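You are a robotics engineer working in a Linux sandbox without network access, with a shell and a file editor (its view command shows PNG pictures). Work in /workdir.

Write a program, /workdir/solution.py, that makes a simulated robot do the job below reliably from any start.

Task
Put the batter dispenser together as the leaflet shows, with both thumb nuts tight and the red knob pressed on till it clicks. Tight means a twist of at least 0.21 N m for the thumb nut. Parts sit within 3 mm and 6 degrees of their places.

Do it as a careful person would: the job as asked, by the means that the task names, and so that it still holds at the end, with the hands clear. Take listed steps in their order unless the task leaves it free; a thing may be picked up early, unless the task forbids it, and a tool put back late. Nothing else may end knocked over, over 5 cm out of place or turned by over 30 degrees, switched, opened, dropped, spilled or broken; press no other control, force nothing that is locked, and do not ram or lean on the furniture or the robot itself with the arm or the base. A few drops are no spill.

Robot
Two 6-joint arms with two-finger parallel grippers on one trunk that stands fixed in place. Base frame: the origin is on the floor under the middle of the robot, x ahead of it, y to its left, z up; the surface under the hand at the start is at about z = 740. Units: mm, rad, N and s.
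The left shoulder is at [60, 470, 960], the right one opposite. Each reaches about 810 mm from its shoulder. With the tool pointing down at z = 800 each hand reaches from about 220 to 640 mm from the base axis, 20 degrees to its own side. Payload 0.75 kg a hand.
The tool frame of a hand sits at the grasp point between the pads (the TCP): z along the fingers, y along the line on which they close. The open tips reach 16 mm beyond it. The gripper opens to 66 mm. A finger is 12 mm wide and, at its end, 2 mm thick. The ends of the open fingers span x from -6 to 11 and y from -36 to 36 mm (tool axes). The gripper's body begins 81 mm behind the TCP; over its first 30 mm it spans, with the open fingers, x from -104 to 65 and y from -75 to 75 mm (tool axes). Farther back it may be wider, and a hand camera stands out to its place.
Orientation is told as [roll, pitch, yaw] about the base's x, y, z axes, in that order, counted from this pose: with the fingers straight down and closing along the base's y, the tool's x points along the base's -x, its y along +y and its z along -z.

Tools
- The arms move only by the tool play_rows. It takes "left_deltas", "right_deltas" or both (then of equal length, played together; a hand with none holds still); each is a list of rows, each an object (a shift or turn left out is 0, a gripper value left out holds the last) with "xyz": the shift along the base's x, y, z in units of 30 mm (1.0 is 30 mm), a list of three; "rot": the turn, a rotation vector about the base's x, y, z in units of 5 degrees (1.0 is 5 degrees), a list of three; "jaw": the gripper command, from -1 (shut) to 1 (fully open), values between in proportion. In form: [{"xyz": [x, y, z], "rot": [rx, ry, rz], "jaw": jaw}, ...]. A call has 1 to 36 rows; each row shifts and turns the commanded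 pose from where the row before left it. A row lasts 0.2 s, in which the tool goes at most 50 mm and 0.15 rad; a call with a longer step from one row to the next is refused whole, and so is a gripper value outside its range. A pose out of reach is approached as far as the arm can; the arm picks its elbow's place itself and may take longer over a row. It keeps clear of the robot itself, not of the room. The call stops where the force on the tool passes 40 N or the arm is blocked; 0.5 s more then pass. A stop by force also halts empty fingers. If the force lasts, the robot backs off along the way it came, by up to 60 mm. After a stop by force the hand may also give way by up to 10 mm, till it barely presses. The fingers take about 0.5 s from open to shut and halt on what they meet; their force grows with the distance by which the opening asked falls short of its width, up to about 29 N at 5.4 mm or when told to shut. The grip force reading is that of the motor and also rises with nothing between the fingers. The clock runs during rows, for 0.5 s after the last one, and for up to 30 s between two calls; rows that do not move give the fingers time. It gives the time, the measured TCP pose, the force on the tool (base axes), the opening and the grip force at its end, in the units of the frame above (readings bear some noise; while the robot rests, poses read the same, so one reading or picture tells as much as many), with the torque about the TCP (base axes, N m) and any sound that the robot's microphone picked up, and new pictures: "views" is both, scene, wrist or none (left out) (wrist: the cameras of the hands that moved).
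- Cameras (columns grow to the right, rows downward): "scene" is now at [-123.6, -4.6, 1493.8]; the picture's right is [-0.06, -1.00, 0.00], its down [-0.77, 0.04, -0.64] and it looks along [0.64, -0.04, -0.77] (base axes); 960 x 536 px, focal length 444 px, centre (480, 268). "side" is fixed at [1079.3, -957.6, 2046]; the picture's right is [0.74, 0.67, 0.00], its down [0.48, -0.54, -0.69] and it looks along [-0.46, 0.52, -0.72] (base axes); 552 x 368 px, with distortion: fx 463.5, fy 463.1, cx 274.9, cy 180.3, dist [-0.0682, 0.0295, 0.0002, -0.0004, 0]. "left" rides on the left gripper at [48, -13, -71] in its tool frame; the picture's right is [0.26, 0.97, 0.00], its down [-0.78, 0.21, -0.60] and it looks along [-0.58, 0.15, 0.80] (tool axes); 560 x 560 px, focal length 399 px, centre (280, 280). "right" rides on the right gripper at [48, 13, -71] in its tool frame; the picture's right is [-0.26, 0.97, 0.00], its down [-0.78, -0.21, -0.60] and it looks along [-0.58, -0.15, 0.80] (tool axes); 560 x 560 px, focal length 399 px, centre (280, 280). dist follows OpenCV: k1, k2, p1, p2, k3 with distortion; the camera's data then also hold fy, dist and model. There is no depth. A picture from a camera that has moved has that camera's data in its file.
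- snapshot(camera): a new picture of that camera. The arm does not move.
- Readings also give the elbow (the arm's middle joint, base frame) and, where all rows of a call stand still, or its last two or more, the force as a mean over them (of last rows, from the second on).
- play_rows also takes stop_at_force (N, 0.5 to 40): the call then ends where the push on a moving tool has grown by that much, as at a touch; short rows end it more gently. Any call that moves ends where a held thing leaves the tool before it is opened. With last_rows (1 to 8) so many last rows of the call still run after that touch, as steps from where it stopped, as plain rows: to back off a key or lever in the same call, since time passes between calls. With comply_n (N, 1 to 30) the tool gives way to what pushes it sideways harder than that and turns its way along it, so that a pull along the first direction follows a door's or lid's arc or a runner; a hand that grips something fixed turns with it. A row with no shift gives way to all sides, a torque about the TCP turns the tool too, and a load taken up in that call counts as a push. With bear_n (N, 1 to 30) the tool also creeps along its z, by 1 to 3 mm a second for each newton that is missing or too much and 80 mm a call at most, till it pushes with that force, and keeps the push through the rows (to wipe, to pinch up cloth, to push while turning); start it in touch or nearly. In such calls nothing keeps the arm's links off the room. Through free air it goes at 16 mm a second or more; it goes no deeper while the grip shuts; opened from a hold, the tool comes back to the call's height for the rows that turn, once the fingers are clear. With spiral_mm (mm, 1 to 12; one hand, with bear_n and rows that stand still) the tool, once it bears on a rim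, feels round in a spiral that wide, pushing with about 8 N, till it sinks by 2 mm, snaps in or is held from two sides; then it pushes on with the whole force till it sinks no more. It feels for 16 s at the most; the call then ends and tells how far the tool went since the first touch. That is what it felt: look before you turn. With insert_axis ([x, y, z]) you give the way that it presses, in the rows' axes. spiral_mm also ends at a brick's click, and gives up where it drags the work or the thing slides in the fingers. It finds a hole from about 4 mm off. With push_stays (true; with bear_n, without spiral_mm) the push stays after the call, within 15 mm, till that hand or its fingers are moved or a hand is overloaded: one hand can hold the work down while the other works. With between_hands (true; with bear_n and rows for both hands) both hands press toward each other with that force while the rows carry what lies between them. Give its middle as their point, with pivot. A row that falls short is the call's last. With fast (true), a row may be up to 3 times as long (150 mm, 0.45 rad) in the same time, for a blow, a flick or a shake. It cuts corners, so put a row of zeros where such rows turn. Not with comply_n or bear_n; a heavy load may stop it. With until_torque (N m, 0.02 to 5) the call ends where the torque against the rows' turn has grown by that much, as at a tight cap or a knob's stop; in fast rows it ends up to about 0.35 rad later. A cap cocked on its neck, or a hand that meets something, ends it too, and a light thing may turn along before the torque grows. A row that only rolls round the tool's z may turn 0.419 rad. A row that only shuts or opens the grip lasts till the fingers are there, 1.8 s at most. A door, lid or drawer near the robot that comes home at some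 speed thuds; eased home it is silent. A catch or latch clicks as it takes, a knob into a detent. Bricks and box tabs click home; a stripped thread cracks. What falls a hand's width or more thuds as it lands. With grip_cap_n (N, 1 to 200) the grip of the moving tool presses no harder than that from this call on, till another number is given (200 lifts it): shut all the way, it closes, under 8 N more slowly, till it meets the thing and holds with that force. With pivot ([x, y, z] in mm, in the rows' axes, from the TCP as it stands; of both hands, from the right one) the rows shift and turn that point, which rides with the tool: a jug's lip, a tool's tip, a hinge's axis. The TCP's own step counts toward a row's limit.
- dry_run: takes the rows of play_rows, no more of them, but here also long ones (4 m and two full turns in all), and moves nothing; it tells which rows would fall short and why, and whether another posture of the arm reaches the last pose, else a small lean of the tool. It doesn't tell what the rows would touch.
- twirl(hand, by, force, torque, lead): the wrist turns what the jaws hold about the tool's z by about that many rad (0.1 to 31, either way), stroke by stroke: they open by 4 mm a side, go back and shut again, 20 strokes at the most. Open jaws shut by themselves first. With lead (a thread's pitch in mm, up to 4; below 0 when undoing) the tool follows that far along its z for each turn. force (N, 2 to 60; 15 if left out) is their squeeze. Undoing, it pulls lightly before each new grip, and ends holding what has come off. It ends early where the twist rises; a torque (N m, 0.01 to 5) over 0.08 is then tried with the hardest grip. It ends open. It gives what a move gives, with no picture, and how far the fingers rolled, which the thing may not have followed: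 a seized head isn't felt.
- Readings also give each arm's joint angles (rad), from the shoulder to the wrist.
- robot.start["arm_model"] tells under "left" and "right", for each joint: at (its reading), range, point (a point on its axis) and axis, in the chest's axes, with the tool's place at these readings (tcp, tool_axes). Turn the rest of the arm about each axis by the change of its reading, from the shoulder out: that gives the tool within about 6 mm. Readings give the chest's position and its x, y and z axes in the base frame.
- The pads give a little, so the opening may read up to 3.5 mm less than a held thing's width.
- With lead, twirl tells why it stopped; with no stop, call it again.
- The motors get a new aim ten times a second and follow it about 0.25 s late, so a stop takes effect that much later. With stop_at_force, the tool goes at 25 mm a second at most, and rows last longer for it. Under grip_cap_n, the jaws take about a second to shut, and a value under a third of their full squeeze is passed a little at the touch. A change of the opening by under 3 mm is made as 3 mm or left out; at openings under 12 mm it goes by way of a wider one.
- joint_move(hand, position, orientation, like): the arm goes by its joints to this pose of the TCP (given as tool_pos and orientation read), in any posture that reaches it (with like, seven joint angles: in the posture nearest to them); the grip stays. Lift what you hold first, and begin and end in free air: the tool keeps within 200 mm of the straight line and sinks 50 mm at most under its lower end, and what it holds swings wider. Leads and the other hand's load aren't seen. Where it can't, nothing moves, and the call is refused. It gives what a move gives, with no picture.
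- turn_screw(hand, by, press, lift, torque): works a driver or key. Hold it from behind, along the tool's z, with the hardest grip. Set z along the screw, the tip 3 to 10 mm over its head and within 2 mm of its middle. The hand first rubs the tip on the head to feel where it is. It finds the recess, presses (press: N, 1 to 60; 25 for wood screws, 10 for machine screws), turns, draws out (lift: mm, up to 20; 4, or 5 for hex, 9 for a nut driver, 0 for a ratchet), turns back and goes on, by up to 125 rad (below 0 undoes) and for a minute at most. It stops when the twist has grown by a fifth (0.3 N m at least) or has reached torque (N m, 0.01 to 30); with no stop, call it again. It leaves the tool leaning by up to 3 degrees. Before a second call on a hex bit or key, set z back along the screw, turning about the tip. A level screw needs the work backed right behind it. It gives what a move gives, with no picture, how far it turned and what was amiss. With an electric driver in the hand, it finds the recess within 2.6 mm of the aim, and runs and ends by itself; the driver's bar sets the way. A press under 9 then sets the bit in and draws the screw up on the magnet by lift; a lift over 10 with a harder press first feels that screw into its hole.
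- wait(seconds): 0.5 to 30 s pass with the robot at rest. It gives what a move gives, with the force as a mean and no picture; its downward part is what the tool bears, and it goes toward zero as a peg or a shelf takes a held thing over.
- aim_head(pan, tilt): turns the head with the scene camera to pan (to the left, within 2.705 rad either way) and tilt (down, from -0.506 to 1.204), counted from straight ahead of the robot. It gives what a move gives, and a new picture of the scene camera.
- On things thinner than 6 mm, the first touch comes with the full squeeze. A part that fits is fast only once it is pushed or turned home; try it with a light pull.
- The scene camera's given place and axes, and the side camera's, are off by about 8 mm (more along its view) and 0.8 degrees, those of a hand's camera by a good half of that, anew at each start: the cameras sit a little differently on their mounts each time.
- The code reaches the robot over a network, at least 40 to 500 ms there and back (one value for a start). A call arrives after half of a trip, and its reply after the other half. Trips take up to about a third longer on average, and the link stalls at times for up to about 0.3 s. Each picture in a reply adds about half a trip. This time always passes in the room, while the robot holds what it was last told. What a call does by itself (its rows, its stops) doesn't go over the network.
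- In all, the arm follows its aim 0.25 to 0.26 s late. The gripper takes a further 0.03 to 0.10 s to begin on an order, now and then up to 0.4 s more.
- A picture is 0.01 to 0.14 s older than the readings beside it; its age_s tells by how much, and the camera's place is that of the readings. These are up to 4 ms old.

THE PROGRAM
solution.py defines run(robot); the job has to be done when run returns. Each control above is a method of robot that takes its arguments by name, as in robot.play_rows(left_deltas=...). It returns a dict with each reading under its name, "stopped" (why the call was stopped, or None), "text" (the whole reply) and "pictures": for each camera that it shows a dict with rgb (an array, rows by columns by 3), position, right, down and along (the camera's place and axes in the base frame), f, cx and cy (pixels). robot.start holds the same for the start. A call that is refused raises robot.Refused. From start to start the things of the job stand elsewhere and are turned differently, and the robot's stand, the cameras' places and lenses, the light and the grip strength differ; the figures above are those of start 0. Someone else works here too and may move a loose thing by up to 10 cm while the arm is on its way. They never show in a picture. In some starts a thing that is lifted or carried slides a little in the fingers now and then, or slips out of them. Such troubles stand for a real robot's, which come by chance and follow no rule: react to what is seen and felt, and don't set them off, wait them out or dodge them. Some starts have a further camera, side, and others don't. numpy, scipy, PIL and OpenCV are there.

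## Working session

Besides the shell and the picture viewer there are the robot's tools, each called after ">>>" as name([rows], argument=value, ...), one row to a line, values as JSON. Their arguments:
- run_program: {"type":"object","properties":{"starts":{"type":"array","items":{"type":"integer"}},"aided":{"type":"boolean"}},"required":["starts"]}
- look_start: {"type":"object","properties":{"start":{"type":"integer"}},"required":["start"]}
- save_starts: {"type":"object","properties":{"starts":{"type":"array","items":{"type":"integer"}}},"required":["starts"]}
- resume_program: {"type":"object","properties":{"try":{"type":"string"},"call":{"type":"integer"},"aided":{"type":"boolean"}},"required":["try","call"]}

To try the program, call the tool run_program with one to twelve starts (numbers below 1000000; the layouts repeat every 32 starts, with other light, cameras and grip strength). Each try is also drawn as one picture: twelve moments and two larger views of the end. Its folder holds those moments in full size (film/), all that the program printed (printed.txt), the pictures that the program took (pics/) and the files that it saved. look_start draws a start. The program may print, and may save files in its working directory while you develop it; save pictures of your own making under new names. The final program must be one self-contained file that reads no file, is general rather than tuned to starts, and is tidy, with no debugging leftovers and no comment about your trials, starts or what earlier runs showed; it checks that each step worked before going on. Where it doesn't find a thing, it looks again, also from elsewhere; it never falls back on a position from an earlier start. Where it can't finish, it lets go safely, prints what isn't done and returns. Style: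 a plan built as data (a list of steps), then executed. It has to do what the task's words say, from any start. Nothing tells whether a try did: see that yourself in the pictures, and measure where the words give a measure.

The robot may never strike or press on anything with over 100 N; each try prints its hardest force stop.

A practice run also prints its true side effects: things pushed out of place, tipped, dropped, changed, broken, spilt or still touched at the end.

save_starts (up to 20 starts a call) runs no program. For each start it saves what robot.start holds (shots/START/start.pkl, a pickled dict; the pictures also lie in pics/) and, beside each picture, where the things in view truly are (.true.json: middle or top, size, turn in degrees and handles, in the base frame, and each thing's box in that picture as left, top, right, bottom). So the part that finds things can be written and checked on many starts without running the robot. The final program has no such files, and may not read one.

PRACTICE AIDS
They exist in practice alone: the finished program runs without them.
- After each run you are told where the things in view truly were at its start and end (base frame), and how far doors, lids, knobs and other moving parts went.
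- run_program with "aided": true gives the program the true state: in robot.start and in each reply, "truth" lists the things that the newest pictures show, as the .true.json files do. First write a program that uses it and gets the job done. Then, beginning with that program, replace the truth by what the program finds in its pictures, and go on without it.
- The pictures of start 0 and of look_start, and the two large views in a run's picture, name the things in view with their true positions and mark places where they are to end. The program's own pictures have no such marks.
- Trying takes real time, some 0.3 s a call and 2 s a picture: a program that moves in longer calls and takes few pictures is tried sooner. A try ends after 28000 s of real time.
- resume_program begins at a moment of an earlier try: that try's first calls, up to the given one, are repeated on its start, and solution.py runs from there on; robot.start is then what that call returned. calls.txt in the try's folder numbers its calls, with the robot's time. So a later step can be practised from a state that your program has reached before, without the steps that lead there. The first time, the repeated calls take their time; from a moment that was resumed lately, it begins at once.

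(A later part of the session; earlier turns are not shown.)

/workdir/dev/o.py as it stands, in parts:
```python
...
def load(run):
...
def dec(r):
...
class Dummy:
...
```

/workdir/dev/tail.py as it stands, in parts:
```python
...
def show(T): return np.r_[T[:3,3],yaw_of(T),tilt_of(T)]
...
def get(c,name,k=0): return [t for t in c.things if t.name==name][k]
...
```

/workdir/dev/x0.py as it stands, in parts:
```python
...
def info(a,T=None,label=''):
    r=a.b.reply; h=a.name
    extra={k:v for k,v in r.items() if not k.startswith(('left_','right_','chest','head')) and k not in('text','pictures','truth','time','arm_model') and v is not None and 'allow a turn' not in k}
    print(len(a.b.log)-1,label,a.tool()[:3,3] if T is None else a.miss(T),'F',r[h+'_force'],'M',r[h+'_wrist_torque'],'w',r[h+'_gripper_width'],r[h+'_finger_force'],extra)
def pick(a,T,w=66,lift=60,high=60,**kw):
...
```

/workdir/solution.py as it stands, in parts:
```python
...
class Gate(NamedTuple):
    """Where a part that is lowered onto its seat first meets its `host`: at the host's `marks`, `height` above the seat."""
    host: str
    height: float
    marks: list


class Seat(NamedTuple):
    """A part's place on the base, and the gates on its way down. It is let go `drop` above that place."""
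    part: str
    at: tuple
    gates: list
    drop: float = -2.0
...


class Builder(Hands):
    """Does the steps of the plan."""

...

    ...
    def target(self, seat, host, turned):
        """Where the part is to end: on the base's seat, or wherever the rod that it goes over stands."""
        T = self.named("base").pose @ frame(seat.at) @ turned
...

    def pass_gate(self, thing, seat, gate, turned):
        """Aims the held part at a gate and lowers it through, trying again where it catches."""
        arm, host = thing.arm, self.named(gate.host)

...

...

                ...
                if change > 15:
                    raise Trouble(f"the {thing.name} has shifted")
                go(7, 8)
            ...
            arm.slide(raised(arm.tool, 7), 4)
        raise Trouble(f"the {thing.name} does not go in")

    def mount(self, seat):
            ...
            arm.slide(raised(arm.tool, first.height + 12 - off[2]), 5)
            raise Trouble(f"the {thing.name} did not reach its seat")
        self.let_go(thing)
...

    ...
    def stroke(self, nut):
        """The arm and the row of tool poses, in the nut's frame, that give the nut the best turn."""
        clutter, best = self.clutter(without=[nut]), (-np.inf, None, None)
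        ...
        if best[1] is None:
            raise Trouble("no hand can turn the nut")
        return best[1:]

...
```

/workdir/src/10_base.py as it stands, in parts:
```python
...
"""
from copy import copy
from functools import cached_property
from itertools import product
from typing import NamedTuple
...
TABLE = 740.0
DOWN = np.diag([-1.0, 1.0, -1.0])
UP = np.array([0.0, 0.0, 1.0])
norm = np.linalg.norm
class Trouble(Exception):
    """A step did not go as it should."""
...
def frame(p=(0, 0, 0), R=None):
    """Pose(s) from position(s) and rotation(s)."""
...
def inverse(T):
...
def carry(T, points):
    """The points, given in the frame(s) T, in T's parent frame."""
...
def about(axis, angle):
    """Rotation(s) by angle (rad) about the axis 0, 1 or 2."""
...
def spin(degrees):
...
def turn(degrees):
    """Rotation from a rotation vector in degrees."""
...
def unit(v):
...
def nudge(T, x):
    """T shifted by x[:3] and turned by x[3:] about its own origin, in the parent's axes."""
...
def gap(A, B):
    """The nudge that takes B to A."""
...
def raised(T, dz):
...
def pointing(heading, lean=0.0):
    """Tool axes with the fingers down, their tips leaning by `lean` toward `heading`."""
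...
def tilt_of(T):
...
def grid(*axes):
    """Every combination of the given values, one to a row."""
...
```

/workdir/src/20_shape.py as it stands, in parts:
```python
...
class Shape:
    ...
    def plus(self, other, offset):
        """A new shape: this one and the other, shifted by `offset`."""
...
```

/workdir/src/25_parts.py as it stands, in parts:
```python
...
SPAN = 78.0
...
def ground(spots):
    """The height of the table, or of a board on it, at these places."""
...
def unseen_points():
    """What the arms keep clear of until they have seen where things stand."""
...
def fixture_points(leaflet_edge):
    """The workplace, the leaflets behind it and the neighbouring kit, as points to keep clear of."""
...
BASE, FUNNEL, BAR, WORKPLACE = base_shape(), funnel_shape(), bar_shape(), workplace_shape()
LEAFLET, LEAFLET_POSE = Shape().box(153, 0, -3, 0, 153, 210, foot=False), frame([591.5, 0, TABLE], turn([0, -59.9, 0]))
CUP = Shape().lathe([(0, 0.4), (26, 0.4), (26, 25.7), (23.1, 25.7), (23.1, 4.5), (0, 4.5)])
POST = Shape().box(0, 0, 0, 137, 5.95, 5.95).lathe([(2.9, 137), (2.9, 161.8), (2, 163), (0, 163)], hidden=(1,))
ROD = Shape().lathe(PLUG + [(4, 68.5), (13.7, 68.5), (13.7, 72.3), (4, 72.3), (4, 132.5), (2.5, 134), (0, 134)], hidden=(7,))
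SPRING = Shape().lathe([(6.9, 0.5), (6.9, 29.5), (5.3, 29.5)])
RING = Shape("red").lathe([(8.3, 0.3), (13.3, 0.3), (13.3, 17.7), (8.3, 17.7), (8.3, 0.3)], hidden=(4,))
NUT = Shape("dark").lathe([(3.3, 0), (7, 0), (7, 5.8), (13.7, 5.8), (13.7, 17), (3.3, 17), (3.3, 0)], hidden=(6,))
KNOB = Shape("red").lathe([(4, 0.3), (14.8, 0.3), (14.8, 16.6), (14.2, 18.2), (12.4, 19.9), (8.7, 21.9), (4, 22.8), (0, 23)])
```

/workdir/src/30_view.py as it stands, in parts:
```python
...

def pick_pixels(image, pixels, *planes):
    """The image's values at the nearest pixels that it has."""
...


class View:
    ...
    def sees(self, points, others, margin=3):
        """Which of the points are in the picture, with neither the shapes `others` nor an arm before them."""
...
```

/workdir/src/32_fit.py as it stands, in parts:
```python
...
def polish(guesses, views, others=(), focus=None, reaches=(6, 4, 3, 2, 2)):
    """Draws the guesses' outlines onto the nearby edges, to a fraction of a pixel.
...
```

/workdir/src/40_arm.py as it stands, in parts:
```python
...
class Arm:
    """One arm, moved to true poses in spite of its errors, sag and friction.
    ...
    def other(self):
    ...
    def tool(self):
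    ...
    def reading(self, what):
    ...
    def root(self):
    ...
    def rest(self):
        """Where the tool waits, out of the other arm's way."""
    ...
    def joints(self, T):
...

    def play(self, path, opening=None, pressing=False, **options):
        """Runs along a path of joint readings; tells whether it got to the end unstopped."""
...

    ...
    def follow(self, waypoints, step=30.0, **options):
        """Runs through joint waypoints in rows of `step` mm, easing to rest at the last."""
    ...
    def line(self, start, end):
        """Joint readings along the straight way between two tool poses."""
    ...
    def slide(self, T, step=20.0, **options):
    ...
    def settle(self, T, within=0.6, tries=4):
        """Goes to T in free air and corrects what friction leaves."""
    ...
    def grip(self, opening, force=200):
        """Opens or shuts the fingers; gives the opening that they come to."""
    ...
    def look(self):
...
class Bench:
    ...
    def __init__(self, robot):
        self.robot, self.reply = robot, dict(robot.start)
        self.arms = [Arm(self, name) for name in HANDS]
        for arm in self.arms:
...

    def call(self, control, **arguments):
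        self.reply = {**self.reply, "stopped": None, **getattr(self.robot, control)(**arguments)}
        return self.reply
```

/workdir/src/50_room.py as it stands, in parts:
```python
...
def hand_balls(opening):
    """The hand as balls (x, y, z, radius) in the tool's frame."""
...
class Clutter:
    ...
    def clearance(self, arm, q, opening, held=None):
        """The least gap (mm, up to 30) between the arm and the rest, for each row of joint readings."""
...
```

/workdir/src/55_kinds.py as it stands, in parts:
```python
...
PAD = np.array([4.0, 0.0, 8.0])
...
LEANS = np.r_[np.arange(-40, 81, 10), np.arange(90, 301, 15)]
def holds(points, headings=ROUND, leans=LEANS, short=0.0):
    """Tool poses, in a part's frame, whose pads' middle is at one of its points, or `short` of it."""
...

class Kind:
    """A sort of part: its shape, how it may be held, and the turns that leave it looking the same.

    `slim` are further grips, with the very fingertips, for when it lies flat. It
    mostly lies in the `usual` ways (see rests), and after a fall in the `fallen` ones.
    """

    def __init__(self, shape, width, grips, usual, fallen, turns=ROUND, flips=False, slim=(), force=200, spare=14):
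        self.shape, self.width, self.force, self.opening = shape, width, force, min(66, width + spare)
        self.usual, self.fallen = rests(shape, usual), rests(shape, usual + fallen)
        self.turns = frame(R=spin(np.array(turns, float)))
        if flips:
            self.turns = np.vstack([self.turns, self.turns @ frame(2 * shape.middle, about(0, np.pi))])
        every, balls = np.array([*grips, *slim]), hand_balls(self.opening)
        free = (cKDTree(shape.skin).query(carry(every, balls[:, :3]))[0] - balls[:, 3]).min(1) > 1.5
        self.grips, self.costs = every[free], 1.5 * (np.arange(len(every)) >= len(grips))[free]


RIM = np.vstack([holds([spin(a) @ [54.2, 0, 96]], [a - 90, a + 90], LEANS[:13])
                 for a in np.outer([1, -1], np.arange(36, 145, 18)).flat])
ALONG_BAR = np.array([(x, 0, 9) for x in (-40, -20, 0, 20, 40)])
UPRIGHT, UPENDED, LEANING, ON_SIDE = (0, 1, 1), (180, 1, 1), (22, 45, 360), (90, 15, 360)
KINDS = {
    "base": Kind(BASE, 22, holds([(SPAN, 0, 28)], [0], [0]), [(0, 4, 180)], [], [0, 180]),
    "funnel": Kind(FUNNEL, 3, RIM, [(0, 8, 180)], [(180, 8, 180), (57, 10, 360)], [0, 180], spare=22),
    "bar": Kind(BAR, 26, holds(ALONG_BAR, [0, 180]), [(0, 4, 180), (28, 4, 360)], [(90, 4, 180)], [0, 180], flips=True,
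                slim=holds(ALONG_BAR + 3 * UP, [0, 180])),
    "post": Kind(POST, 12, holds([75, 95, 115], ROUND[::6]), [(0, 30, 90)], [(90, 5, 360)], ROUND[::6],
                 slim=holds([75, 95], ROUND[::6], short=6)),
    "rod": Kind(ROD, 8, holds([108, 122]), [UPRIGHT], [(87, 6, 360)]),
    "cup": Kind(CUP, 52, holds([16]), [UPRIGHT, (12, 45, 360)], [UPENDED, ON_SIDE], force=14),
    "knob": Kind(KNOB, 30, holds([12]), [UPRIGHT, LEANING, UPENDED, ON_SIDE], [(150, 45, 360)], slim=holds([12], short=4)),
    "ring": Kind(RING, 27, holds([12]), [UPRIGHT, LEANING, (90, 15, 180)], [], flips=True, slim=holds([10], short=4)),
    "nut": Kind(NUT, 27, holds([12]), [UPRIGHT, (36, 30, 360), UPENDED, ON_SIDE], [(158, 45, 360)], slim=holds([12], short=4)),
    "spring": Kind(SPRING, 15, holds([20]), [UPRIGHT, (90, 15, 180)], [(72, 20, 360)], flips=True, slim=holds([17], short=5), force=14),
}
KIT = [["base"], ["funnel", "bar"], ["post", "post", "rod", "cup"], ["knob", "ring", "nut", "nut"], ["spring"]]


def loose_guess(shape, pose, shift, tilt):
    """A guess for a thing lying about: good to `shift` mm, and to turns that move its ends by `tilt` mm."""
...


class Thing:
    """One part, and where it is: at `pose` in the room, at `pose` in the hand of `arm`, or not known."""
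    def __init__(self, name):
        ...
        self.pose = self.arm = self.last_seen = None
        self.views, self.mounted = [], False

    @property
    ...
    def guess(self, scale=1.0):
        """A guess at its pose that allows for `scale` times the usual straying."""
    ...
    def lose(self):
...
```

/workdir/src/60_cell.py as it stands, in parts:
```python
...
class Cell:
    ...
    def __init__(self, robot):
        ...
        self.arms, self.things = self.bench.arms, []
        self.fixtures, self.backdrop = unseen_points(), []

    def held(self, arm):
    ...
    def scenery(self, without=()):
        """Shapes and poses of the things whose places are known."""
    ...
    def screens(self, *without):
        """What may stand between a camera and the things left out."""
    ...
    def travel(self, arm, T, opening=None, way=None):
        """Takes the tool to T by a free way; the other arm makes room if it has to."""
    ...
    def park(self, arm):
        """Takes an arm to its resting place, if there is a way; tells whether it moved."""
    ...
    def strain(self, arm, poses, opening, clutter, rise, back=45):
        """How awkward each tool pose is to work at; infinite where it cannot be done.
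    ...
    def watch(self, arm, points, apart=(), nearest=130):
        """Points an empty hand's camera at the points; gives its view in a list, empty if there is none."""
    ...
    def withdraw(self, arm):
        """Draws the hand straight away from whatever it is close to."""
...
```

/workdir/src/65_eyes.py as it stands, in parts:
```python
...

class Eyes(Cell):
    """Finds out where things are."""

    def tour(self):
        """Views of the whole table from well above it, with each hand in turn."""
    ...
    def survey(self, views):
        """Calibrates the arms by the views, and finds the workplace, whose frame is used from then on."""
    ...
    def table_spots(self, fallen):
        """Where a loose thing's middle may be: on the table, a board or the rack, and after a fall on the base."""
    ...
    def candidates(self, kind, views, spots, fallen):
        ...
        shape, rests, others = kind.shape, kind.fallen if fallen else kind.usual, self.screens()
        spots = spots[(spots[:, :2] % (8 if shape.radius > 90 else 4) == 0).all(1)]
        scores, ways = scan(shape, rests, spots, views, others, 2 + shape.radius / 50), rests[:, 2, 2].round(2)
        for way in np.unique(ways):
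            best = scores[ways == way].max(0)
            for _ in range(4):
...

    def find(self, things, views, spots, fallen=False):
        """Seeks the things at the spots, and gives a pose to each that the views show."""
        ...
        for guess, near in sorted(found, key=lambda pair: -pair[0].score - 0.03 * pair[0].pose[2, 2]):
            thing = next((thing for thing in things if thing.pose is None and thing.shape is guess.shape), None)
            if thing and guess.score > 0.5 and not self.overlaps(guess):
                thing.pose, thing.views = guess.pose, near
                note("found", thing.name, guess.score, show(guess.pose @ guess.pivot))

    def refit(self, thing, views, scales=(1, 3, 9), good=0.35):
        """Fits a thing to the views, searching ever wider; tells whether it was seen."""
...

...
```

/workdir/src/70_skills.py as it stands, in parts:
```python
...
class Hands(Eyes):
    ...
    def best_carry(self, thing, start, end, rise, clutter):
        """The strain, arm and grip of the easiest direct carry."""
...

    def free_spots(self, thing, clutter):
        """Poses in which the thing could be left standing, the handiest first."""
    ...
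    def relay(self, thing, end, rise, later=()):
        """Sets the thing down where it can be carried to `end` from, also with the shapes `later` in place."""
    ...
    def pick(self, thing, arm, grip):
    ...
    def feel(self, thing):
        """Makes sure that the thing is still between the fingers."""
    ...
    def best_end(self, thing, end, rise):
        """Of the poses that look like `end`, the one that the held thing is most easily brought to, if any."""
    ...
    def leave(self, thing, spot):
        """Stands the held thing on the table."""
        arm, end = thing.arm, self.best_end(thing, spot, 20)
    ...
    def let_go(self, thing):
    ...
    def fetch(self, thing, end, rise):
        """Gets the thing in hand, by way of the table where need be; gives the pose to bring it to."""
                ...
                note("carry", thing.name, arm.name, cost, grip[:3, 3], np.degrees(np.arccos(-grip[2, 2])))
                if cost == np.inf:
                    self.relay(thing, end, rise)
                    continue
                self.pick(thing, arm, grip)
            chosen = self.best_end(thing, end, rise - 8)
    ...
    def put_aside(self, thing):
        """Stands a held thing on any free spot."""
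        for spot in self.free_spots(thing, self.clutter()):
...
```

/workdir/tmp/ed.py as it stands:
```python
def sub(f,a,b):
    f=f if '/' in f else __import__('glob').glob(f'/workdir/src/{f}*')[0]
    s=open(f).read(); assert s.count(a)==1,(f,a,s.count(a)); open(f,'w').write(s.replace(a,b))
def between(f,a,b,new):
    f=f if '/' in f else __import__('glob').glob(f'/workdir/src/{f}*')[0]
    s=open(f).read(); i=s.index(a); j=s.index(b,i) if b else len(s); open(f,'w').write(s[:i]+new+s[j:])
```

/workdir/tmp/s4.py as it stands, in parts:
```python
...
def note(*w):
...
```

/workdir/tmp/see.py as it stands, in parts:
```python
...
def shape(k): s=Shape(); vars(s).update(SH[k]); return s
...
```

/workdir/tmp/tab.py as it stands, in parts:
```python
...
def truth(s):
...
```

```bash
cd /workdir; python3 - <<'EOF'
exec(open('tmp/ed.py').read())
# ---- bench
sub('40','''        self.robot, self.reply = robot, dict(robot.start)
''','''        self.robot, self.reply, self.sounds = robot, dict(robot.start), []
''')
between('40','''        self.reply = {**self.reply, "stopped": None''',None,'''        try:
            reply = getattr(self.robot, control)(**arguments)
        except self.robot.Refused as refusal:
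            raise Trouble(f"the robot refused: {refusal}") from refusal
        self.reply = {**self.reply, "stopped": None, **reply}
        if reply.get("heard"):
            self.sounds.append(reply["heard"])
            note("HEARD", reply["heard"])
        return self.reply
''')
# ---- kinds
sub('55','''        self.views, self.mounted = [], False
''','''        self.views, self.score, self.mounted = [], 0, False
''')
# ---- eyes
sub('65','''

class Eyes(Cell):''','''AREAS = grid([310, 510], [-270, -90, 90, 270], [TABLE])


class Eyes(Cell):''')
sub('65','''        spots = spots[(spots[:, :2] % (8 if shape.radius > 90 else 4) == 0).all(1)]
''','''        spots = spots[(spots[:, :2] % (8 if shape.radius > 90 else 4) == 0).all(1)]
        if len(spots) == 0 or not views:
            return
''')
sub('65','''                thing.pose, thing.views = guess.pose, near
''','''                thing.pose, thing.views, thing.score = guess.pose, near, guess.score
''')
sub('65','''thing.pose is None and thing.shape is guess.shape''','''thing.pose is None and thing.kind.shape is guess.shape''')
sub('65','''    def refit(self''','''    def look_round(self, centre, nearest):
        """Views of a place from three sides, by whichever hands are empty."""
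        views = []
        for arm in sorted(self.arms, key=lambda arm: norm(arm.rest[:3, 3] - centre)):
            if not self.held(arm) and len(views) < 3:
                self.park(arm.other)
                for _ in range(3 - len(views)):
                    views += self.watch(arm, centre, [view.eye for view in views], nearest)
        return views

    def seek(self, thing, centre, radius, nearest):
        """Looks at a place anew; tells whether the thing lies within `radius` of it."""
        views, thing.pose = self.look_round(centre, nearest), None
        spots = self.table_spots(True)
        self.find([thing], views, spots[norm((spots - centre)[:, :2], axis=1) < radius], True)
        note("sought", thing.name, centre, len(views), thing.pose is not None)
        return thing.pose is not None

    def inspect(self, thing):
        """Tells whether a thing is also to be seen from close by where it seems to be."""
        thing.last_seen = thing.centre
        return self.seek(thing, thing.centre, 20, 120 + 1.2 * thing.kind.shape.radius)

    def locate(self, thing):
        """Seeks a lost thing, first where it was last seen and then ever farther from there."""
        if thing.pose is None:
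            start = [] if thing.last_seen is None else [np.r_[thing.last_seen[:2], TABLE]]
            areas = start + sorted(AREAS, key=lambda area: sum(norm(area - place) for place in start))
            if not any(self.seek(thing, area, 150, 240) and self.inspect(thing) for area in areas):
                raise Trouble(f"the {thing.name} is nowhere to be seen")

    def take_stock(self):
        """Finds the workplace and every part on it."""
        self.things, views = [], self.tour()
        self.survey(views)
        for names in KIT:
            self.things += [Thing(name) for name in names]
            self.find(self.things[-len(names):], views, self.table_spots(False))
        for thing in self.things:
            if thing.pose is not None and thing.score < 0.72 and thing.shape.radius < 40:
                self.inspect(thing)
        for thing in self.things:
            self.locate(thing)

    def refit(self''')
EOF
cat > src/80_build.py <<'EOF'


# ---------------------------------------------------------------- putting parts together

ROD_TIP, ROD_SEAT = (0, 0, 134), (0, 0, 56)
STUDS = [(SPAN, 0, 177), (-SPAN, 0, 177)]
NUT_TIGHT, KNOB_TOP = 166.8, (0, 0, 147)


class Gate(NamedTuple):
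    """Where a part that is lowered onto its seat first meets its `host`: at the host's `marks`, `height` above the seat."""
    host: str
    height: float
    marks: list


class Seat(NamedTuple):
    """A part's place on the base, and the gates on its way down.

    It is aimed to `within` mm, let go `drop` above its place, and may then sink by `sinks`.
    """
    part: str
    at: tuple
    gates: list
    drop: float = -2.0
    within: float = 0.7
    sinks: float = 0.0


class Builder(Hands):
    """Does the steps of the plan."""

    def named(self, name):
        return next(thing for thing in self.things if thing.name == name)

    def line_up(self, thing, arm, host, marks, scale=1.0):
        """Looks at a part and its host with both hands and fits the two to each other; tells whether the part was seen."""
        marks, views = carry(host.pose, marks), [arm.look()]
        for mark in sorted(marks, key=lambda mark: norm(mark - arm.other.tool[:3, 3])):
            near = mark + 8 * unit(views[0].eye - mark)
            eyes = [views[0].eye] if views[0].sees(near[None], self.scenery(), 20)[0] else []
            for _ in range(2 - len(eyes) if len(marks) == 1 else 1):
                views += self.watch(arm.other, mark, eyes)
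                eyes.append(views[-1].eye)
        if not self.refit(host, views, (1, 4)):
            self.doubted = True
            raise Trouble(f"the {host.name} is not where it was")
        if not self.refit(thing, views, (scale, 4, 10)):
            return False
        guesses = [host.guess(), thing.guess()]
        polish(guesses, views, self.screens(thing, host), marks, reaches=(4, 3, 2, 2))
        host.pose, thing.pose = (guess.pose for guess in guesses)
        note("  lined", guesses[0].moved, guesses[1].moved, guesses[1].doubt)
        return True

    def find_base(self):
        """Finds the base anew if it has been missed; what is mounted on it has moved along."""
        base = self.named("base")
        if self.doubted:
            riders = [(thing, inverse(base.pose) @ thing.pose) for thing in self.things if thing.mounted]
            before = base.pose
            if not self.refit(base, self.look_round(base.centre, 230), (2, 8), 0.5):
                base.lose()
                try:
                    self.locate(base)
                finally:
                    base.pose = before if base.pose is None else base.pose
                base.pose = max(base.pose @ base.kind.turns, key=lambda pose: pose[:, 0] @ before[:, 0])
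            for thing, pose in riders:
                thing.pose = base.pose @ pose
        self.doubted = False
        return base

    def target(self, seat, host, turned):
        """Where the part is to end: on the base's seat, or wherever the rod that it goes over stands."""
        T = self.named("base").pose @ frame(seat.at) @ turned
        if host.name == "rod":
            T[:2, 3] = carry(host.pose, ROD_TIP)[:2]
        return T

    def approach(self, seat):
        """The pose in which a part is let go, and how high above that it is brought in."""
        drop = max(seat.drop, 0)
        return self.named("base").pose @ frame(seat.at + drop * UP), seat.gates[0].height + 16 - drop

    def choose(self, seat, taken=()):
        """The loose part for a seat: of two like ones, that which lies farther along the base's x axis."""
        loose = [thing for thing in self.things if thing.name == seat.part and not thing.mounted and thing not in taken]
        for thing in loose:
            self.locate(thing)
        return max(loose, key=lambda thing: (thing.arm is not None, thing.centre @ self.named("base").pose[:3, 0]))

    def make_room(self, seats):
        """Moves each part that could not be fetched once the assembly has grown."""
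        base, built, taken = self.named("base"), [], []
        base.pose = max(base.pose @ base.kind.turns, key=lambda pose: pose[:2, 0] @ [0.6, 0.8])
        for seat in seats:
            thing, (end, rise) = self.choose(seat, taken), self.approach(seat)
            if thing.arm:
                self.put_aside(thing)
            now, then = (self.best_carry(thing, thing.pose, end, rise, self.clutter(without=taken + [thing], more=more))[0]
                         for more in ([], built))
            note("room", thing.name, now, then)
            if thing.shape.radius < 40 and then > max(now + 3, 7) or then > now + 20:
                self.relay(thing, end, rise, built, then)
            built.append((thing.shape, base.pose @ frame(seat.at)))
            taken.append(thing)

    def pass_gate(self, thing, seat, gate, turned):
        """Aims the held part at a gate and lowers it through, trying again where it catches."""
        arm, host = thing.arm, self.named(gate.host)

        def entry(height):
            return frame(offset + (gate.height + height) * UP) @ self.target(seat, host, turned)

        def go(height, step, **options):
            arm.slide(entry(height) @ inverse(thing.pose), step, **options)

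        for attempt in range(10):
            offset = spin(137.5 * attempt) @ [1.1 * (attempt > 2), 0, 0]
            for _ in range(3):
                before = entry(0) @ inverse(thing.pose)
                self.feel(thing)
                if not self.line_up(thing, arm, host, gate.marks):
                    raise Trouble(f"the {thing.name} is not to be seen in the hand")
                change = norm(gap(entry(0) @ inverse(thing.pose), before))
                if change > 15:
                    raise Trouble(f"the {thing.name} has shifted")
                go(7, 8)
                if change < 4:
                    break
            go(3, 8)
            arm.settle(entry(3) @ inverse(thing.pose), seat.within, 3)
            note("hover", gap(thing.world, entry(0)))
            for depth, needed in [(5, 0.8), (9, 4.2)] if gate.height > 6 else [(5, 1.5)]:
                go(-depth, 1.5, pressing=True)
                note("peck", gap(thing.world, entry(0)), arm.reading("force"))
                if gap(entry(0), thing.world)[2] < needed:
                    break
            else:
                return
            arm.slide(raised(arm.tool, 7), 4)
        raise Trouble(f"the {thing.name} does not go in")

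    def sits(self, thing, arm, seat, turned, above):
        """Looks whether a part is on its seat, or at most `above` over it."""
        gate = seat.gates[-1]
        host = self.named(gate.host)
        seen = self.line_up(thing, arm, host, gate.marks, 1.7)
        off = gap(thing.world, self.target(seat, host, turned))
        note("sits", thing.name, seen, off)
        return seen and norm(off[:2]) < 4 and -seat.sinks - 4 < off[2] < above and tilt_of(turned @ inverse(thing.world)) < 12

    def mount(self, seat):
        """Takes a loose part to its seat, and makes sure that it stays there."""
        self.find_base()
        thing, (end, rise), first = self.choose(seat), self.approach(seat), seat.gates[0]
        turned = inverse(end) @ self.fetch(thing, end, rise)
        arm, host = thing.arm, self.named(seat.gates[-1].host)
        self.travel(arm, raised(self.target(seat, self.named(first.host), turned), first.height + 12) @ inverse(thing.pose))
        try:
            for gate in seat.gates:
                self.pass_gate(thing, seat, gate, turned)
            arm.slide(raised(self.target(seat, host, turned), seat.drop) @ inverse(thing.pose), 2.5, pressing=True)
            self.feel(thing)
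            if not self.sits(thing, arm, seat, turned, max(seat.drop, 0) + 4):
                raise Trouble(f"the {thing.name} did not reach its seat")
        except Trouble:
            if thing.arm:
                arm.slide(raised(arm.tool, max(first.height + 14 - gap(thing.world, self.target(seat, host, turned))[2], 5)), 5)
            raise
        self.let_go(thing)
        thing.pose = self.target(seat, host, turned)
        if not any(self.sits(thing, arm, seat, turned, 3) for _ in range(2)):
            raise Trouble(f"the {thing.name} did not stay in its seat")
        thing.mounted = True
        if thing.name not in ("rod", "nut", "knob"):
            host.shape = host.shape.plus(thing.shape, np.subtract(seat.at, ROD_SEAT if host.name == "rod" else 0))
            self.things.remove(thing)

    def mounted(self, seat):
        """The part on a seat, which is put there first if it is missing."""
        place = carry(self.find_base().pose, seat.at)
        for thing in self.things:
            if thing.name == seat.part and thing.mounted and norm(thing.pose[:3, 3] - place) < 30:
                return thing
        self.mount(seat)
        return self.mounted(seat)

    def stroke(self, nut):
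        """The arm and the row of tool poses, in the nut's frame, that give the nut the best turn."""
        clutter, best = self.clutter(without=[nut]), (-np.inf, None, None)
        leans, headings = np.arange(0, 51, 10), np.arange(360, -180, -15)
        grips = holds([12], headings, leans).reshape(len(headings), len(leans), 4, 4).swapaxes(0, 1)
        for arm in self.arms:
            for row, costs in zip(grips, self.strain(arm, nut.pose @ grips, 44, clutter, 10, 30)):
                for start, count in product(range(24), range(4, 12)):
                    merit = min(count, 9) / 2 - costs[start:start + count].max()
                    best = max(best, (merit, arm, row[start:start + count]), key=lambda choice: choice[0])
        if best[1] is None:
            raise Trouble("no hand can turn the nut")
        return best[1:]

    def wind(self, nut, arm, grips, torque, turns):
        """Turns a nut on, stroke by stroke; tells whether it twice withstood the torque."""
        base, stops = self.named("base"), 0
        while turns > 0 or stops == 1:
            arm.slide(nut.pose @ grips[0], 8)
            arm.settle(nut.pose @ grips[0], 1.2, 2)
            width, start = arm.grip(0), arm.tool
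            if abs(width - nut.kind.width) > 3.5:
                arm.grip(44)
                return False
            lead = 15 * (len(grips) - 1) / 360
            free = arm.follow(arm.joints(raised(nut.pose, -lead) @ grips[1:]), pressing=True, until_torque=torque)
            turned = -gap(arm.tool, start)[5] / 360
            note("turn", width, turned * 360, arm.reading("wrist_torque"), self.bench.reply["stopped"] and self.bench.reply["stopped"][:60])
            nut.pose = raised(nut.pose, -min(turned, inverse(base.pose)[2] @ nut.pose[:, 3] - NUT_TIGHT))
            stops, turns = stops + 1 if "torque" in (self.bench.reply["stopped"] or "") else 0, turns - max(turned, 0.1)
            arm.grip(44)
            if stops == 2:
                return True
            arm.follow(arm.joints(nut.pose @ grips[:max(1, int(24 * turned))][::-1]))
        return False

    def tighten(self, seat, torque):
        """Screws a nut down until it lies on the bar and withstands the torque."""
        nut, base = self.mounted(seat), self.named("base")
        for _ in range(5):
            height = np.clip(inverse(base.pose)[2] @ nut.pose[:, 3], NUT_TIGHT, seat.at[2])
            nut.pose = base.pose @ frame([*seat.at[:2], height])
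            arm, grips = self.stroke(nut)
            note("stroke", arm.name, len(grips), np.degrees(np.arccos(-grips[0, 2, 2])))
            self.park(arm.other)
            self.travel(arm, nut.pose @ grips[0] @ frame([0, 0, -30]), 44)
            withstood = self.wind(nut, arm, grips, torque, 3.6)
            self.withdraw(arm)
            if not self.sits(nut, arm, seat, np.eye(4), 3):
                nut.mounted = False
                raise Trouble("the nut has left its stud")
            if withstood and inverse(base.pose)[2] @ nut.pose[:, 3] < NUT_TIGHT + 1.6:
                return
        raise Trouble("the nut does not come tight")

    def press(self, seat):
        """Presses the knob with the shut fingertips, ever harder, until it clicks."""
        knob, rod = self.mounted(seat), self.named("rod")
        tips = np.array([frame(carry(rod.pose, KNOB_TOP), pointing(heading, lean)) @ frame([-4 - min(0.3 * lean, 3), 0, -16])
                         for heading in ROUND for lean in (0, 10, 20, 30, 40)])
        costs = np.array([self.strain(arm, tips, 0, self.clutter(without=[knob]), 15, 20) for arm in self.arms])
        if costs.min() == np.inf:
            raise Trouble("no hand can press the knob")
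        arm, T = self.arms[costs.min(1).argmin()], tips[costs.min(0).argmin()]
        note("press", arm.name, costs.min(), np.degrees(np.arccos(-T[2, 2])))
        self.park(arm.other)
        self.travel(arm, raised(T, 18), 0)
        arm.slide(raised(T, 5), 5)
        arm.settle(raised(T, 5), 1)
        aim, unloaded = T, arm.reading("force")[2]
        while not self.clicked() and arm.reading("force")[2] - unloaded < 36 and gap(T, arm.tool)[2] < 12 and gap(T, aim)[2] < 90:
            drift = gap(T, arm.tool) * [1, 1, 0, 1, 1, 1]
            aim = raised(nudge(aim, 0.8 * drift), -4)
            note("pressing", gap(arm.tool, T), gap(aim, T), arm.reading("force"))
            if not arm.play(arm.line(nudge(aim, np.r_[0, 0, 2, 0, 0, 0]), aim), pressing=True):
                break
        arm.play(arm.line(arm.place(arm.aim), raised(T, 18)), pressing=True)
        if not self.clicked():
            knob.mounted = self.sits(knob, arm, seat, np.eye(4), 3)
            raise Trouble("the knob did not click")

    def clicked(self):
        return any(word in sound for sound in self.bench.sounds for word in ("snap", "click"))

    def recover(self, afresh):
        """Gets the hands clear after trouble; to start `afresh`, what they hold is set down."""
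        for arm in self.arms:
            thing = self.held(arm)
            if thing:
                self.feel(thing)
                if afresh:
                    self.put_aside(thing)
            elif norm(gap(arm.tool, arm.rest)[:3]) > 30:
                self.withdraw(arm)

    def stand_clear(self):
        """Sets down what the hands hold, and parks them."""
        for arm in 2 * self.arms:
            with suppress(Trouble):
                if self.held(arm):
                    self.put_aside(self.held(arm))
                self.park(arm)
EOF
cat > src/90_plan.py <<'EOF'


# ---------------------------------------------------------------- the plan

CUP_SEAT = Seat("cup", (0, 0, 14), [Gate("base", 4, [(0, 0, 18)])], within=1)
POST_SEATS = [Seat("post", (x, 0, 14), [Gate("base", 24, [(x, 0, 38)])]) for x in (SPAN, -SPAN)]
FUNNEL_SEAT = Seat("funnel", (0, 0, 54), [Gate("base", 26, STUDS)])
VALVE_SEAT = Seat("rod", ROD_SEAT, [Gate("base", 105, [(0, 0, 165)])], within=3)
SPRING_SEAT = Seat("spring", (0, 0, 128.3), [Gate("rod", 61.7, [ROD_TIP])], drop=6)
RING_SEAT = Seat("ring", (0, 0, 128.3), [Gate("rod", 61.7, [ROD_TIP])], drop=6, within=1.2)
BAR_SEAT = Seat("bar", (0, 0, 159), [Gate("rod", 31, [ROD_TIP]), Gate("base", 18, STUDS)])
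NUT_SEATS = [Seat("nut", (x, 0, 173), [Gate("base", 4, [(x, 0, 177)])], sinks=6) for x in (SPAN, -SPAN)]
KNOB_SEAT = Seat("knob", (0, 0, 186), [Gate("rod", 4, [ROD_TIP])], sinks=7)
SEATS = [CUP_SEAT, *POST_SEATS, FUNNEL_SEAT, VALVE_SEAT, SPRING_SEAT, RING_SEAT, BAR_SEAT, *NUT_SEATS, KNOB_SEAT]
TORQUE = 0.3

PLAN = [
    ("find the parts", Builder.take_stock),
    ("move the parts that would be shut in", Builder.make_room, SEATS),
    ("set the cup in the low ring", Builder.mount, CUP_SEAT),
    ("stand the first post in its socket", Builder.mount, POST_SEATS[0]),
    ("stand the second post in its socket", Builder.mount, POST_SEATS[1]),
    ("hang the funnel on the studs", Builder.mount, FUNNEL_SEAT),
    ("stand the valve rod in the funnel", Builder.mount, VALVE_SEAT),
    ("put the spring on the rod", Builder.mount, SPRING_SEAT),
    ("put the red ring on the rod", Builder.mount, RING_SEAT),
    ("lay the bar over the rod and the studs", Builder.mount, BAR_SEAT),
    ("set the first thumb nut on", Builder.mount, NUT_SEATS[0]),
    ("tighten the first thumb nut", Builder.tighten, NUT_SEATS[0], TORQUE),
    ("set the second thumb nut on", Builder.mount, NUT_SEATS[1]),
    ("tighten the second thumb nut", Builder.tighten, NUT_SEATS[1], TORQUE),
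    ("set the red knob on the rod", Builder.mount, KNOB_SEAT),
    ("press the knob till it clicks", Builder.press, KNOB_SEAT),
]


def attempt(builder, label, action, *arguments):
    """Tries a step of the plan until it works; tells whether it did."""
    for count in range(6):
        try:
            if count:
                builder.recover(afresh=count % 2 == 0)
            action(builder, *arguments)
            note("DONE", label)
            return True
        except Trouble as trouble:
            print(f"Trying to {label}: {trouble}.")
            note("TROUBLE", trouble)
    return False


def run(robot):
    builder = Builder(robot)
    left = list(dropwhile(lambda step: attempt(builder, *step), PLAN[:]))
    builder.stand_clear()
    print("Not done: " + "; ".join(step[0] for step in left) + "." if left else "The dispenser is put together.")
EOF
python3 - <<'EOF'
exec(open('tmp/ed.py').read())
sub('10','from copy import copy','from contextlib import suppress\nfrom copy import copy')
sub('10','from itertools import product','from itertools import dropwhile, product')
sub('60','''        self.fixtures, self.backdrop = unseen_points(), []
''','''        self.fixtures, self.backdrop, self.doubted = unseen_points(), [], False
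''')
sub('90','PLAN[:]','PLAN')
EOF
```

```text
(no output)
```

```bash
cd /workdir; python3 - <<'EOF'
exec(open('tmp/ed.py').read())
between('70','    def free_spots','    def pick','''    def free_spots(self, thing, rest, clutter):
        """Poses in which the thing could be left in this way of resting, the handiest first."""
        spots = grid(np.arange(262, 570, 22), np.arange(-300, 260, 22))
        spots, points = np.c_[spots, ground(spots)], carry(rest, thing.shape.corners)
        foot = points[points[:, 2] < 10, None] + 7 * spin(ROUND[::3])[:, :, 0]
        level = np.ptp(ground(spots[:, None] + foot.reshape(-1, 3)), axis=1) == 0
        tall = cKDTree(clutter.tree.data[clutter.tree.data[:, 2] > TABLE + 8.5, :2])
        room = tall.query((spots[:, None] + points)[..., :2])[0].min(1)
        far = sum(norm(spots - arm.root[:3, 3] - arm.links.shoulder, axis=1) ** 2 for arm in self.arms) ** 0.5
        chosen = []
        for i in np.argsort(far - 4 * np.minimum(room, 40)):
            if level[i] and room[i] > 14 and all(norm(spots[i] - other) > 50 for other in chosen):
                chosen.append(spots[i])
        return frame(np.reshape(chosen, (-1, 3))) @ rest

    def relay(self, thing, end, rise, later=(), limit=np.inf):
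        """Moves the thing to where its carry to `end` strains less than `limit`; tells whether there is such a place.

        The shapes `later` are those that will be in the way by then.
        """
        now, then = self.clutter(without=[thing]), self.clutter(without=[thing], more=later)
        for rests in thing.kind.stable:
            best, spots = (np.inf,), zip_longest(*(self.free_spots(thing, rest, then) for rest in rests))
            for count, spot in enumerate(spot for row in spots for spot in row if spot is not None):
                if count >= 40 or count >= 5 and best[0] < 4 + count / 2:
                    break
                cost, arm, grip = self.best_carry(thing, thing.pose, spot, 30, now)
                onward = self.best_carry(thing, spot, end, rise, then)[0] if cost < best[0] else np.inf
                if onward < limit and cost + onward < best[0]:
                    best = (cost + onward, arm, grip, spot)
            if best[0] < np.inf:
                note("relay", thing.name, best[0], best[1].name, show(best[3]), count)
                self.pick(thing, *best[1:3])
                self.leave(thing, best[3])
                return True
        return False

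''')
sub('70','''                if cost == np.inf:
                    self.relay(thing, end, rise)
                    continue
''','''                if cost > 12 and self.relay(thing, end, rise, limit=cost / 2):
                    continue
                if cost == np.inf:
                    raise Trouble(f"the {thing.name} cannot be reached")
''')
between('70','''        """Stands a held thing on any free spot."""''',None,'''        """Sets a held thing down on any free spot."""
        clutter = self.clutter()
        for rest in np.vstack(thing.kind.stable):
            for spot in self.free_spots(thing, rest, clutter)[:12]:
                if self.best_end(thing, spot, 20) is not None:
                    return self.leave(thing, spot)
        raise Trouble(f"there is no room to set the {thing.name} down")
''')
sub('70','"""Stands the held thing on the table."""','"""Sets the held thing down on the table."""')
sub('10','import dropwhile, product','import dropwhile, product, zip_longest')
between('55','class Kind:','def loose_guess','''class Kind:
    """A sort of part: its shape, how it may be held, and the turns that leave it looking the same.

    `slim` are further grips, with the very fingertips, for when it lies flat. It mostly lies
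    in the `usual` ways (see rests), after a fall also in the `fallen` ones, and is set down in the `stable` ones.
    """

    def __init__(self, shape, width, grips, usual, fallen, stable, turns=ROUND, flips=False, slim=(), force=200, spare=14):
        self.shape, self.width, self.force, self.opening = shape, width, force, min(66, width + spare)
        self.usual, self.fallen = rests(shape, usual), rests(shape, usual + fallen)
        self.stable = [rests(shape, [way]) for way in stable]
        self.turns = frame(R=spin(np.array(turns, float)))
        if flips:
            self.turns = np.vstack([self.turns, self.turns @ frame(2 * shape.middle, about(0, np.pi))])
        every, balls = np.array([*grips, *slim]), hand_balls(self.opening)
        free = (cKDTree(shape.skin).query(carry(every, balls[:, :3]))[0] - balls[:, 3]).min(1) > 1.5
        self.grips, self.costs = every[free], 1.5 * (np.arange(len(every)) >= len(grips))[free]


RIM = np.vstack([holds([spin(a) @ [54.2, 0, 96]], [a - 90, a + 90], LEANS[:13])
                 for a in np.outer([1, -1], np.arange(36, 145, 18)).flat])
ALONG_BAR = np.array([(x, 0, 9) for x in (-40, -20, 0, 20, 40)])
UPRIGHT, UPENDED, LEANING, ON_SIDE, LAID = (0, 1, 1), (180, 1, 1), (22, 45, 360), (90, 15, 360), (90, 45, 360)
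KINDS = {
    "base": Kind(BASE, 22, holds([(SPAN, 0, 28)], [0], [0]), [(0, 4, 180)], [], [], [0, 180]),
    "funnel": Kind(FUNNEL, 3, RIM, [(0, 8, 180)], [(180, 8, 180), (57, 10, 360)], [(0, 45, 180), (180, 45, 180)],
                   [0, 180], spare=22),
    "bar": Kind(BAR, 26, holds(ALONG_BAR, [0, 180]), [(0, 4, 180), (28, 4, 360)], [(90, 4, 180)], [(0, 30, 180)],
                [0, 180], flips=True, slim=holds(ALONG_BAR + 3 * UP, [0, 180])),
    "post": Kind(POST, 12, holds([75, 95, 115], ROUND[::6]), [(0, 30, 90)], [(90, 5, 360)], [LAID],
                 ROUND[::6], slim=holds([75, 95], ROUND[::6], short=6)),
    "rod": Kind(ROD, 8, holds([108, 122]), [UPRIGHT], [(87, 6, 360)], [(87, 45, 360)]),
    "cup": Kind(CUP, 52, holds([16]), [UPRIGHT, (12, 45, 360)], [UPENDED, ON_SIDE], [UPRIGHT, LAID], force=14),
    "knob": Kind(KNOB, 30, holds([12]), [UPRIGHT, LEANING, UPENDED, ON_SIDE], [(150, 45, 360)], [UPRIGHT, LAID],
                 slim=holds([12], short=4)),
    "ring": Kind(RING, 27, holds([12]), [UPRIGHT, LEANING, (90, 15, 180)], [], [UPRIGHT, LAID],
                 flips=True, slim=holds([10], short=4)),
    "nut": Kind(NUT, 27, holds([12]), [UPRIGHT, (36, 30, 360), UPENDED, ON_SIDE], [(158, 45, 360)], [UPRIGHT, LAID],
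                slim=holds([12], short=4)),
    "spring": Kind(SPRING, 15, holds([20]), [UPRIGHT, (90, 15, 180)], [(72, 20, 360)], [UPRIGHT, LAID],
                   flips=True, slim=holds([17], short=5), force=14),
}
KIT = [["base"], ["funnel", "bar"], ["post", "post", "rod", "cup"], ["knob", "ring", "nut", "nut"], ["spring"]]


''')
EOF
cat tmp/tab.py; python3 - <<'EOF'
import sys; sys.path.insert(0,'/workdir/tmp')
from tab import truth
for t in truth(0): print(t)
EOF
```

```text
import json, glob, pickle, numpy as np
def truth(s):
    T=[]
    for f in glob.glob(f'shots/{s}/pics/*.true.json'):
        for t in json.load(open(f))['things']:
            if not any(u['name']==t['name'] and u['centre']==t['centre'] for u in T): T.append(t)
    return T
if __name__=='__main__':
  for s in range(32):
    d=pickle.load(open(f'shots/{s}/start.pkl','rb'))
    p=d['pictures']['scene']
    print(s,'cam',p['position'].round(0),'f',round(p['f']),p['rgb'].shape[:2],'dist' in p,d['head pan, tilt'],'side' in d['pictures'],'L',np.round(d['left_tool_pos']),'R',np.round(d['right_tool_pos']), d['pictures']['left']['f'], d['pictures']['left']['rgb'].shape[:2], 'dist' in d['pictures']['left'],d['chest position'])
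{'name': 'dispenser base', 'centre': [470.0, -31.0, 759.0], 'size': [190.0, 110.0, 38.0], 'yaw': 127.0, 'tilt': 0, 'foot_top_z': [740.0, 778.0], 'box': [302, 189, 333, 235]}
{'name': 'drip catcher', 'centre': [387.0, 275.0, 759.0], 'size': [52.0, 52.0, 26.0], 'yaw': -148.0, 'tilt': 15, 'foot_top_z': [737.0, 780.0], 'box': [341, 152, 355, 164]}
{'name': 'square post', 'centre': [530.0, -195.0, 829.0], 'size': [12.0, 12.0, 163.0], 'yaw': -90.0, 'tilt': 0, 'foot_top_z': [748.0, 911.0], 'box': [300, 219, 307, 248]}
{'name': 'square post', 'centre': [530.0, -270.0, 829.0], 'size': [12.0, 12.0, 163.0], 'yaw': -90.0, 'tilt': 0, 'foot_top_z': [748.0, 911.0], 'box': [286, 232, 292, 261]}
{'name': 'batter funnel', 'centre': [505.0, 185.0, 800.0], 'size': [186.0, 107.0, 105.0], 'yaw': -90.0, 'tilt': 0, 'foot_top_z': [748.0, 853.0], 'box': [345, 153, 379, 186]}
{'name': 'valve rod', 'centre': [435.0, -270.0, 815.0], 'size': [28.0, 28.0, 134.0], 'yaw': -90.0, 'tilt': 0, 'foot_top_z': [748.0, 882.0], 'box': [262, 222, 271, 248]}
{'name': 'coil spring', 'centre': [270.0, -338.0, 747.0], 'size': [15.0, 15.0, 30.0], 'yaw': 139.0, 'tilt': 90, 'foot_top_z': [737.0, 757.0], 'box': [216, 232, 224, 236]}
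{'name': 'portion ring', 'centre': [457.0, -326.0, 753.0], 'size': [27.0, 27.0, 18.0], 'yaw': -40.0, 'tilt': 22, 'foot_top_z': [738.0, 769.0], 'box': [257, 255, 265, 265]}
{'name': 'bridge bar', 'centre': [335.0, -17.0, 751.0], 'size': [186.0, 26.0, 8.0], 'yaw': -90.0, 'tilt': 37, 'foot_top_z': [740.0, 762.0], 'box': [274, 177, 310, 209]}
{'name': 'thumb nut', 'centre': [271.0, 40.0, 748.0], 'size': [28.0, 28.0, 17.0], 'yaw': -58.0, 'tilt': 0, 'foot_top_z': [740.0, 757.0], 'box': [286, 174, 292, 180]}
{'name': 'thumb nut', 'centre': [400.0, 150.0, 756.0], 'size': [28.0, 28.0, 17.0], 'yaw': 156.0, 'tilt': 0, 'foot_top_z': [748.0, 765.0], 'box': [328, 172, 336, 179]}
{'name': 'lift knob', 'centre': [263.0, -66.0, 751.0], 'size': [30.0, 30.0, 23.0], 'yaw': 173.0, 'tilt': 0, 'foot_top_z': [740.0, 763.0]}
{'name': 'number ball', 'centre': [315.0, 365.0, 762.0], 'size': [15.0, 15.0, 15.0], 'yaw': -90.0, 'tilt': 0, 'foot_top_z': [754.0, 769.0]}
{'name': 'batter dispenser leaflet', 'centre': [691.0, -25.0, 873.0], 'size': [420.0, 193.0, 265.0], 'yaw': -90.0, 'tilt': 0, 'foot_top_z': [740.0, 1005.0], 'box': [310, 167, 430, 302]}
{'name': 'number ball', 'centre': [370.0, 392.0, 762.0], 'size': [15.0, 15.0, 15.0], 'yaw': -90.0, 'tilt': 0, 'foot_top_z': [754.0, 769.0]}
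{'name': 'number ball', 'centre': [315.0, 420.0, 762.0], 'size': [15.0, 15.0, 15.0], 'yaw': -90.0, 'tilt': 0, 'foot_top_z': [754.0, 769.0]}
```

```bash
cd /workdir; sed -i 's/\[(90, 5, 360)\], \[LAID\],/[(90, 5, 360)], [LAID, (0, 45, 90)],/' src/55_kinds.py; cat > dev/stub.py <<'EOF'
"""planner test: perfect arms, no pictures. python3 dev/stub.py [-v] starts"""
exec(open('/workdir/dev/o.py').read()); sys.path.insert(0,'/workdir/tmp'); from tab import truth
N={'dispenser base':'base','batter funnel':'funnel','bridge bar':'bar','drip catcher':'cup','square post':'post','valve rod':'rod','coil spring':'spring','portion ring':'ring','thumb nut':'nut','lift knob':'knob'}
V='-v' in sys.argv; OUT=[]
def note(*w):
    if V and w[0] not in('hover','peck','sits','turn','pressing','gripped','  lined'): print(*[np.round(x,1) if isinstance(x,(float,np.floating,np.ndarray)) else x for x in w])
    if w[0]=='carry' and w[3]>5: OUT.append(f'{w[1]}:{w[2][0]}{w[3]:.0f}')
    if w[0]=='relay': OUT.append(f'RELAY {w[1]} {w[2]:.0f} t{w[4][4]:.0f}')
    if w[0]=='TROUBLE': OUT.append(f'!!{w[1]}')
    if w[0]=='stroke' and w[2]<7: OUT.append(f'stroke{w[2]}')
    if w[0]=='press' and w[2]>3: OUT.append(f'press{w[2]:.0f}')
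def setq(arm,q):
    T=arm.links.pose(q); r=arm.bench.reply; r[arm.name+'_tool_pos']=T[:3,3]; r[arm.name+'_orientation']=Rotation.from_matrix(T[:3,:3]@DOWN.T).as_euler('xyz'); arm.aim=q
def play(arm,path,opening=None,pressing=False,**o):
    path=np.array(path); r=arm.bench.reply; r['stopped']=None
    if opening is not None and not C.held(arm): r[arm.name+'_gripper_width']=opening
    fn=sys._getframe(2).f_code.co_name; fn=sys._getframe(3).f_code.co_name if fn=='slide' else fn
    if 'until_torque' in o:
        r['stopped']='torque'; setq(arm,path[1]); return False
    if sys._getframe(1).f_code.co_name=='press': arm.bench.sounds.append('snap'); return True
    if not pressing:
        tgt=[t for t in C.things if t.pose is not None and t.arm is None and norm(t.centre-arm.tool[:3,3])<t.shape.radius+30] if fn in('wind','press') else []
        cl=C.clutter(arm,without=tgt).clearance(arm,path,arm.opening,C.load(arm) if fn=='travel' else None).min()
        if cl<(2 if fn=='travel' else -0.5): OUT.append(f'close({fn},{cl:.0f})')
    if arm.links.room(path).min()<-0.05: OUT.append(f'limit({fn})')
    setq(arm,path[-1]); return True
def grip(arm,opening,force=200):
    if opening==0: opening=min((t for t in C.things if t.pose is not None),key=lambda t:cKDTree(carry(t.world,t.shape.skin)).query(carry(arm.tool,PAD))[0]+30*(t.name=='base')).kind.width
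    arm.bench.reply[arm.name+'_gripper_width']=opening; return opening
def look(arm):
    v=copy(arm.first_view); v.joints={a:a.q for a in C.arms}; v.openings={a:a.opening for a in C.arms}; v.locate(); return v
Arm.play,Arm.grip,Arm.look=play,grip,look; Arm.settle=lambda s,T,*a:None
polish=lambda *a,**k:None
def refit(s,thing,views,*a):
    if thing.mounted and thing.name=='nut' and sys._getframe(3).f_code.co_name=='tighten': thing.pose[2,3]=740+NUT_TIGHT
    if sys._getframe(1).f_code.co_name=='line_up' and not thing.mounted and thing.name!='base':
        l=sys._getframe(1).f_locals
        for m in l['marks']:
            ey=[unit(v.eye-m) for v in views if v.sees((m+8*unit(v.eye-m))[None],C.screens(thing))[0]]
            ang=max([np.degrees(np.arccos(min(1,abs(a@b)))) for a in ey for b in ey]+[0])
            if ang<28 and l['scale']==1: OUT.append(f'views({thing.name},{len(ey)},{ang:.0f})')
    return True
Builder.refit=refit; Builder.confirm=lambda *a:None
R0=dec(load('031_start0')[0])
def world(s):
    global C
    C=c=Builder(Dummy(R0)); T=truth(s); rod=[t for t in T if t['name']=='valve rod'][0]['centre']; d=np.array([rod[0]-435,rod[1]+270,0.])
    lf=[t for t in T if 'leaflet' in t['name'] and 'batter' in t['name']][0]['centre'][1]-d[1]
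    c.fixtures=fixture_points(lf-214); c.backdrop=[(LEAFLET,frame([0,lf,0])@LEAFLET_POSE)]
    for a in c.arms: a.stand=frame(-d); setq(a,a.joints(a.rest)); a.first_view.locate()
    T+=[dict(name=n,centre=np.array(p)+d,yaw=0,tilt=0) for k,n,p in[(5,'lift knob',(267,-169,757)),(26,'lift knob',(267,-324,754)),(31,'portion ring',(253,-68,750))] if k==s]
    for t in T:
        if t['name'] in N:
            th=Thing(N[t['name']]); p=np.array(t['centre'])-d; R=spin(t['yaw'])
            if th.name=='bar': R=min((R@turn([k*t['tilt'],0,0]) for k in(1,-1)),key=lambda R:-R[:2,2]@(p[:2]-[310,-25]))
            elif t['tilt']>60: R=R@turn([t['tilt'],0,0])
            elif t['tilt']:
                ring=p+16*spin(ROUND)[:,:,0]; w=-((ground(ring)-740)[:,None]*(ring-p)).sum(0)+[1e-3,0,0]; R=turn(t['tilt']*unit(np.cross(UP,w)))@R
            th.pose=frame(p,R)@frame(-th.shape.middle); c.things.append(th)
    return c
if __name__=='__main__':
  _print=print
  for s in [int(a) for a in sys.argv[1:] if a!='-v']:
    OUT.clear(); t0=time.time(); c=world(s)
    if len(c.things)<12: print(s,'missing',sorted(t.name for t in c.things)); continue
    for label,action,*args in PLAN[1:]:
        try: action(c,*args)
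        except Trouble as e: OUT.append(f'!!{label}: {e}'); break
    c.stand_clear(); print(s,f'{time.time()-t0:.0f}s',*dict.fromkeys(OUT),sep=' | ',flush=True)
EOF
time python3 dev/stub.py -v 3 2>&1 | tail -70
```

```text
Traceback (most recent call last):
  File "/workdir/dev/stub.py", line 64, in <module>
    OUT.clear(); t0=time.time(); c=world(s)
                                   ~~~~~^^^
  File "/workdir/dev/stub.py", line 48, in world
    lf=[t for t in T if 'leaflet' in t['name'] and 'batter' in t['name']][0]['centre'][1]-d[1]
       ~~~~~~~~~~~~~~~~~~~~~~~~~~~~~~~~~~~~~~~~~~~~~~~~~~~~~~~~~~~~~~~~~~^^^
IndexError: list index out of range
real	0m0.775s
user	0m0.664s
sys	0m0.071s
```

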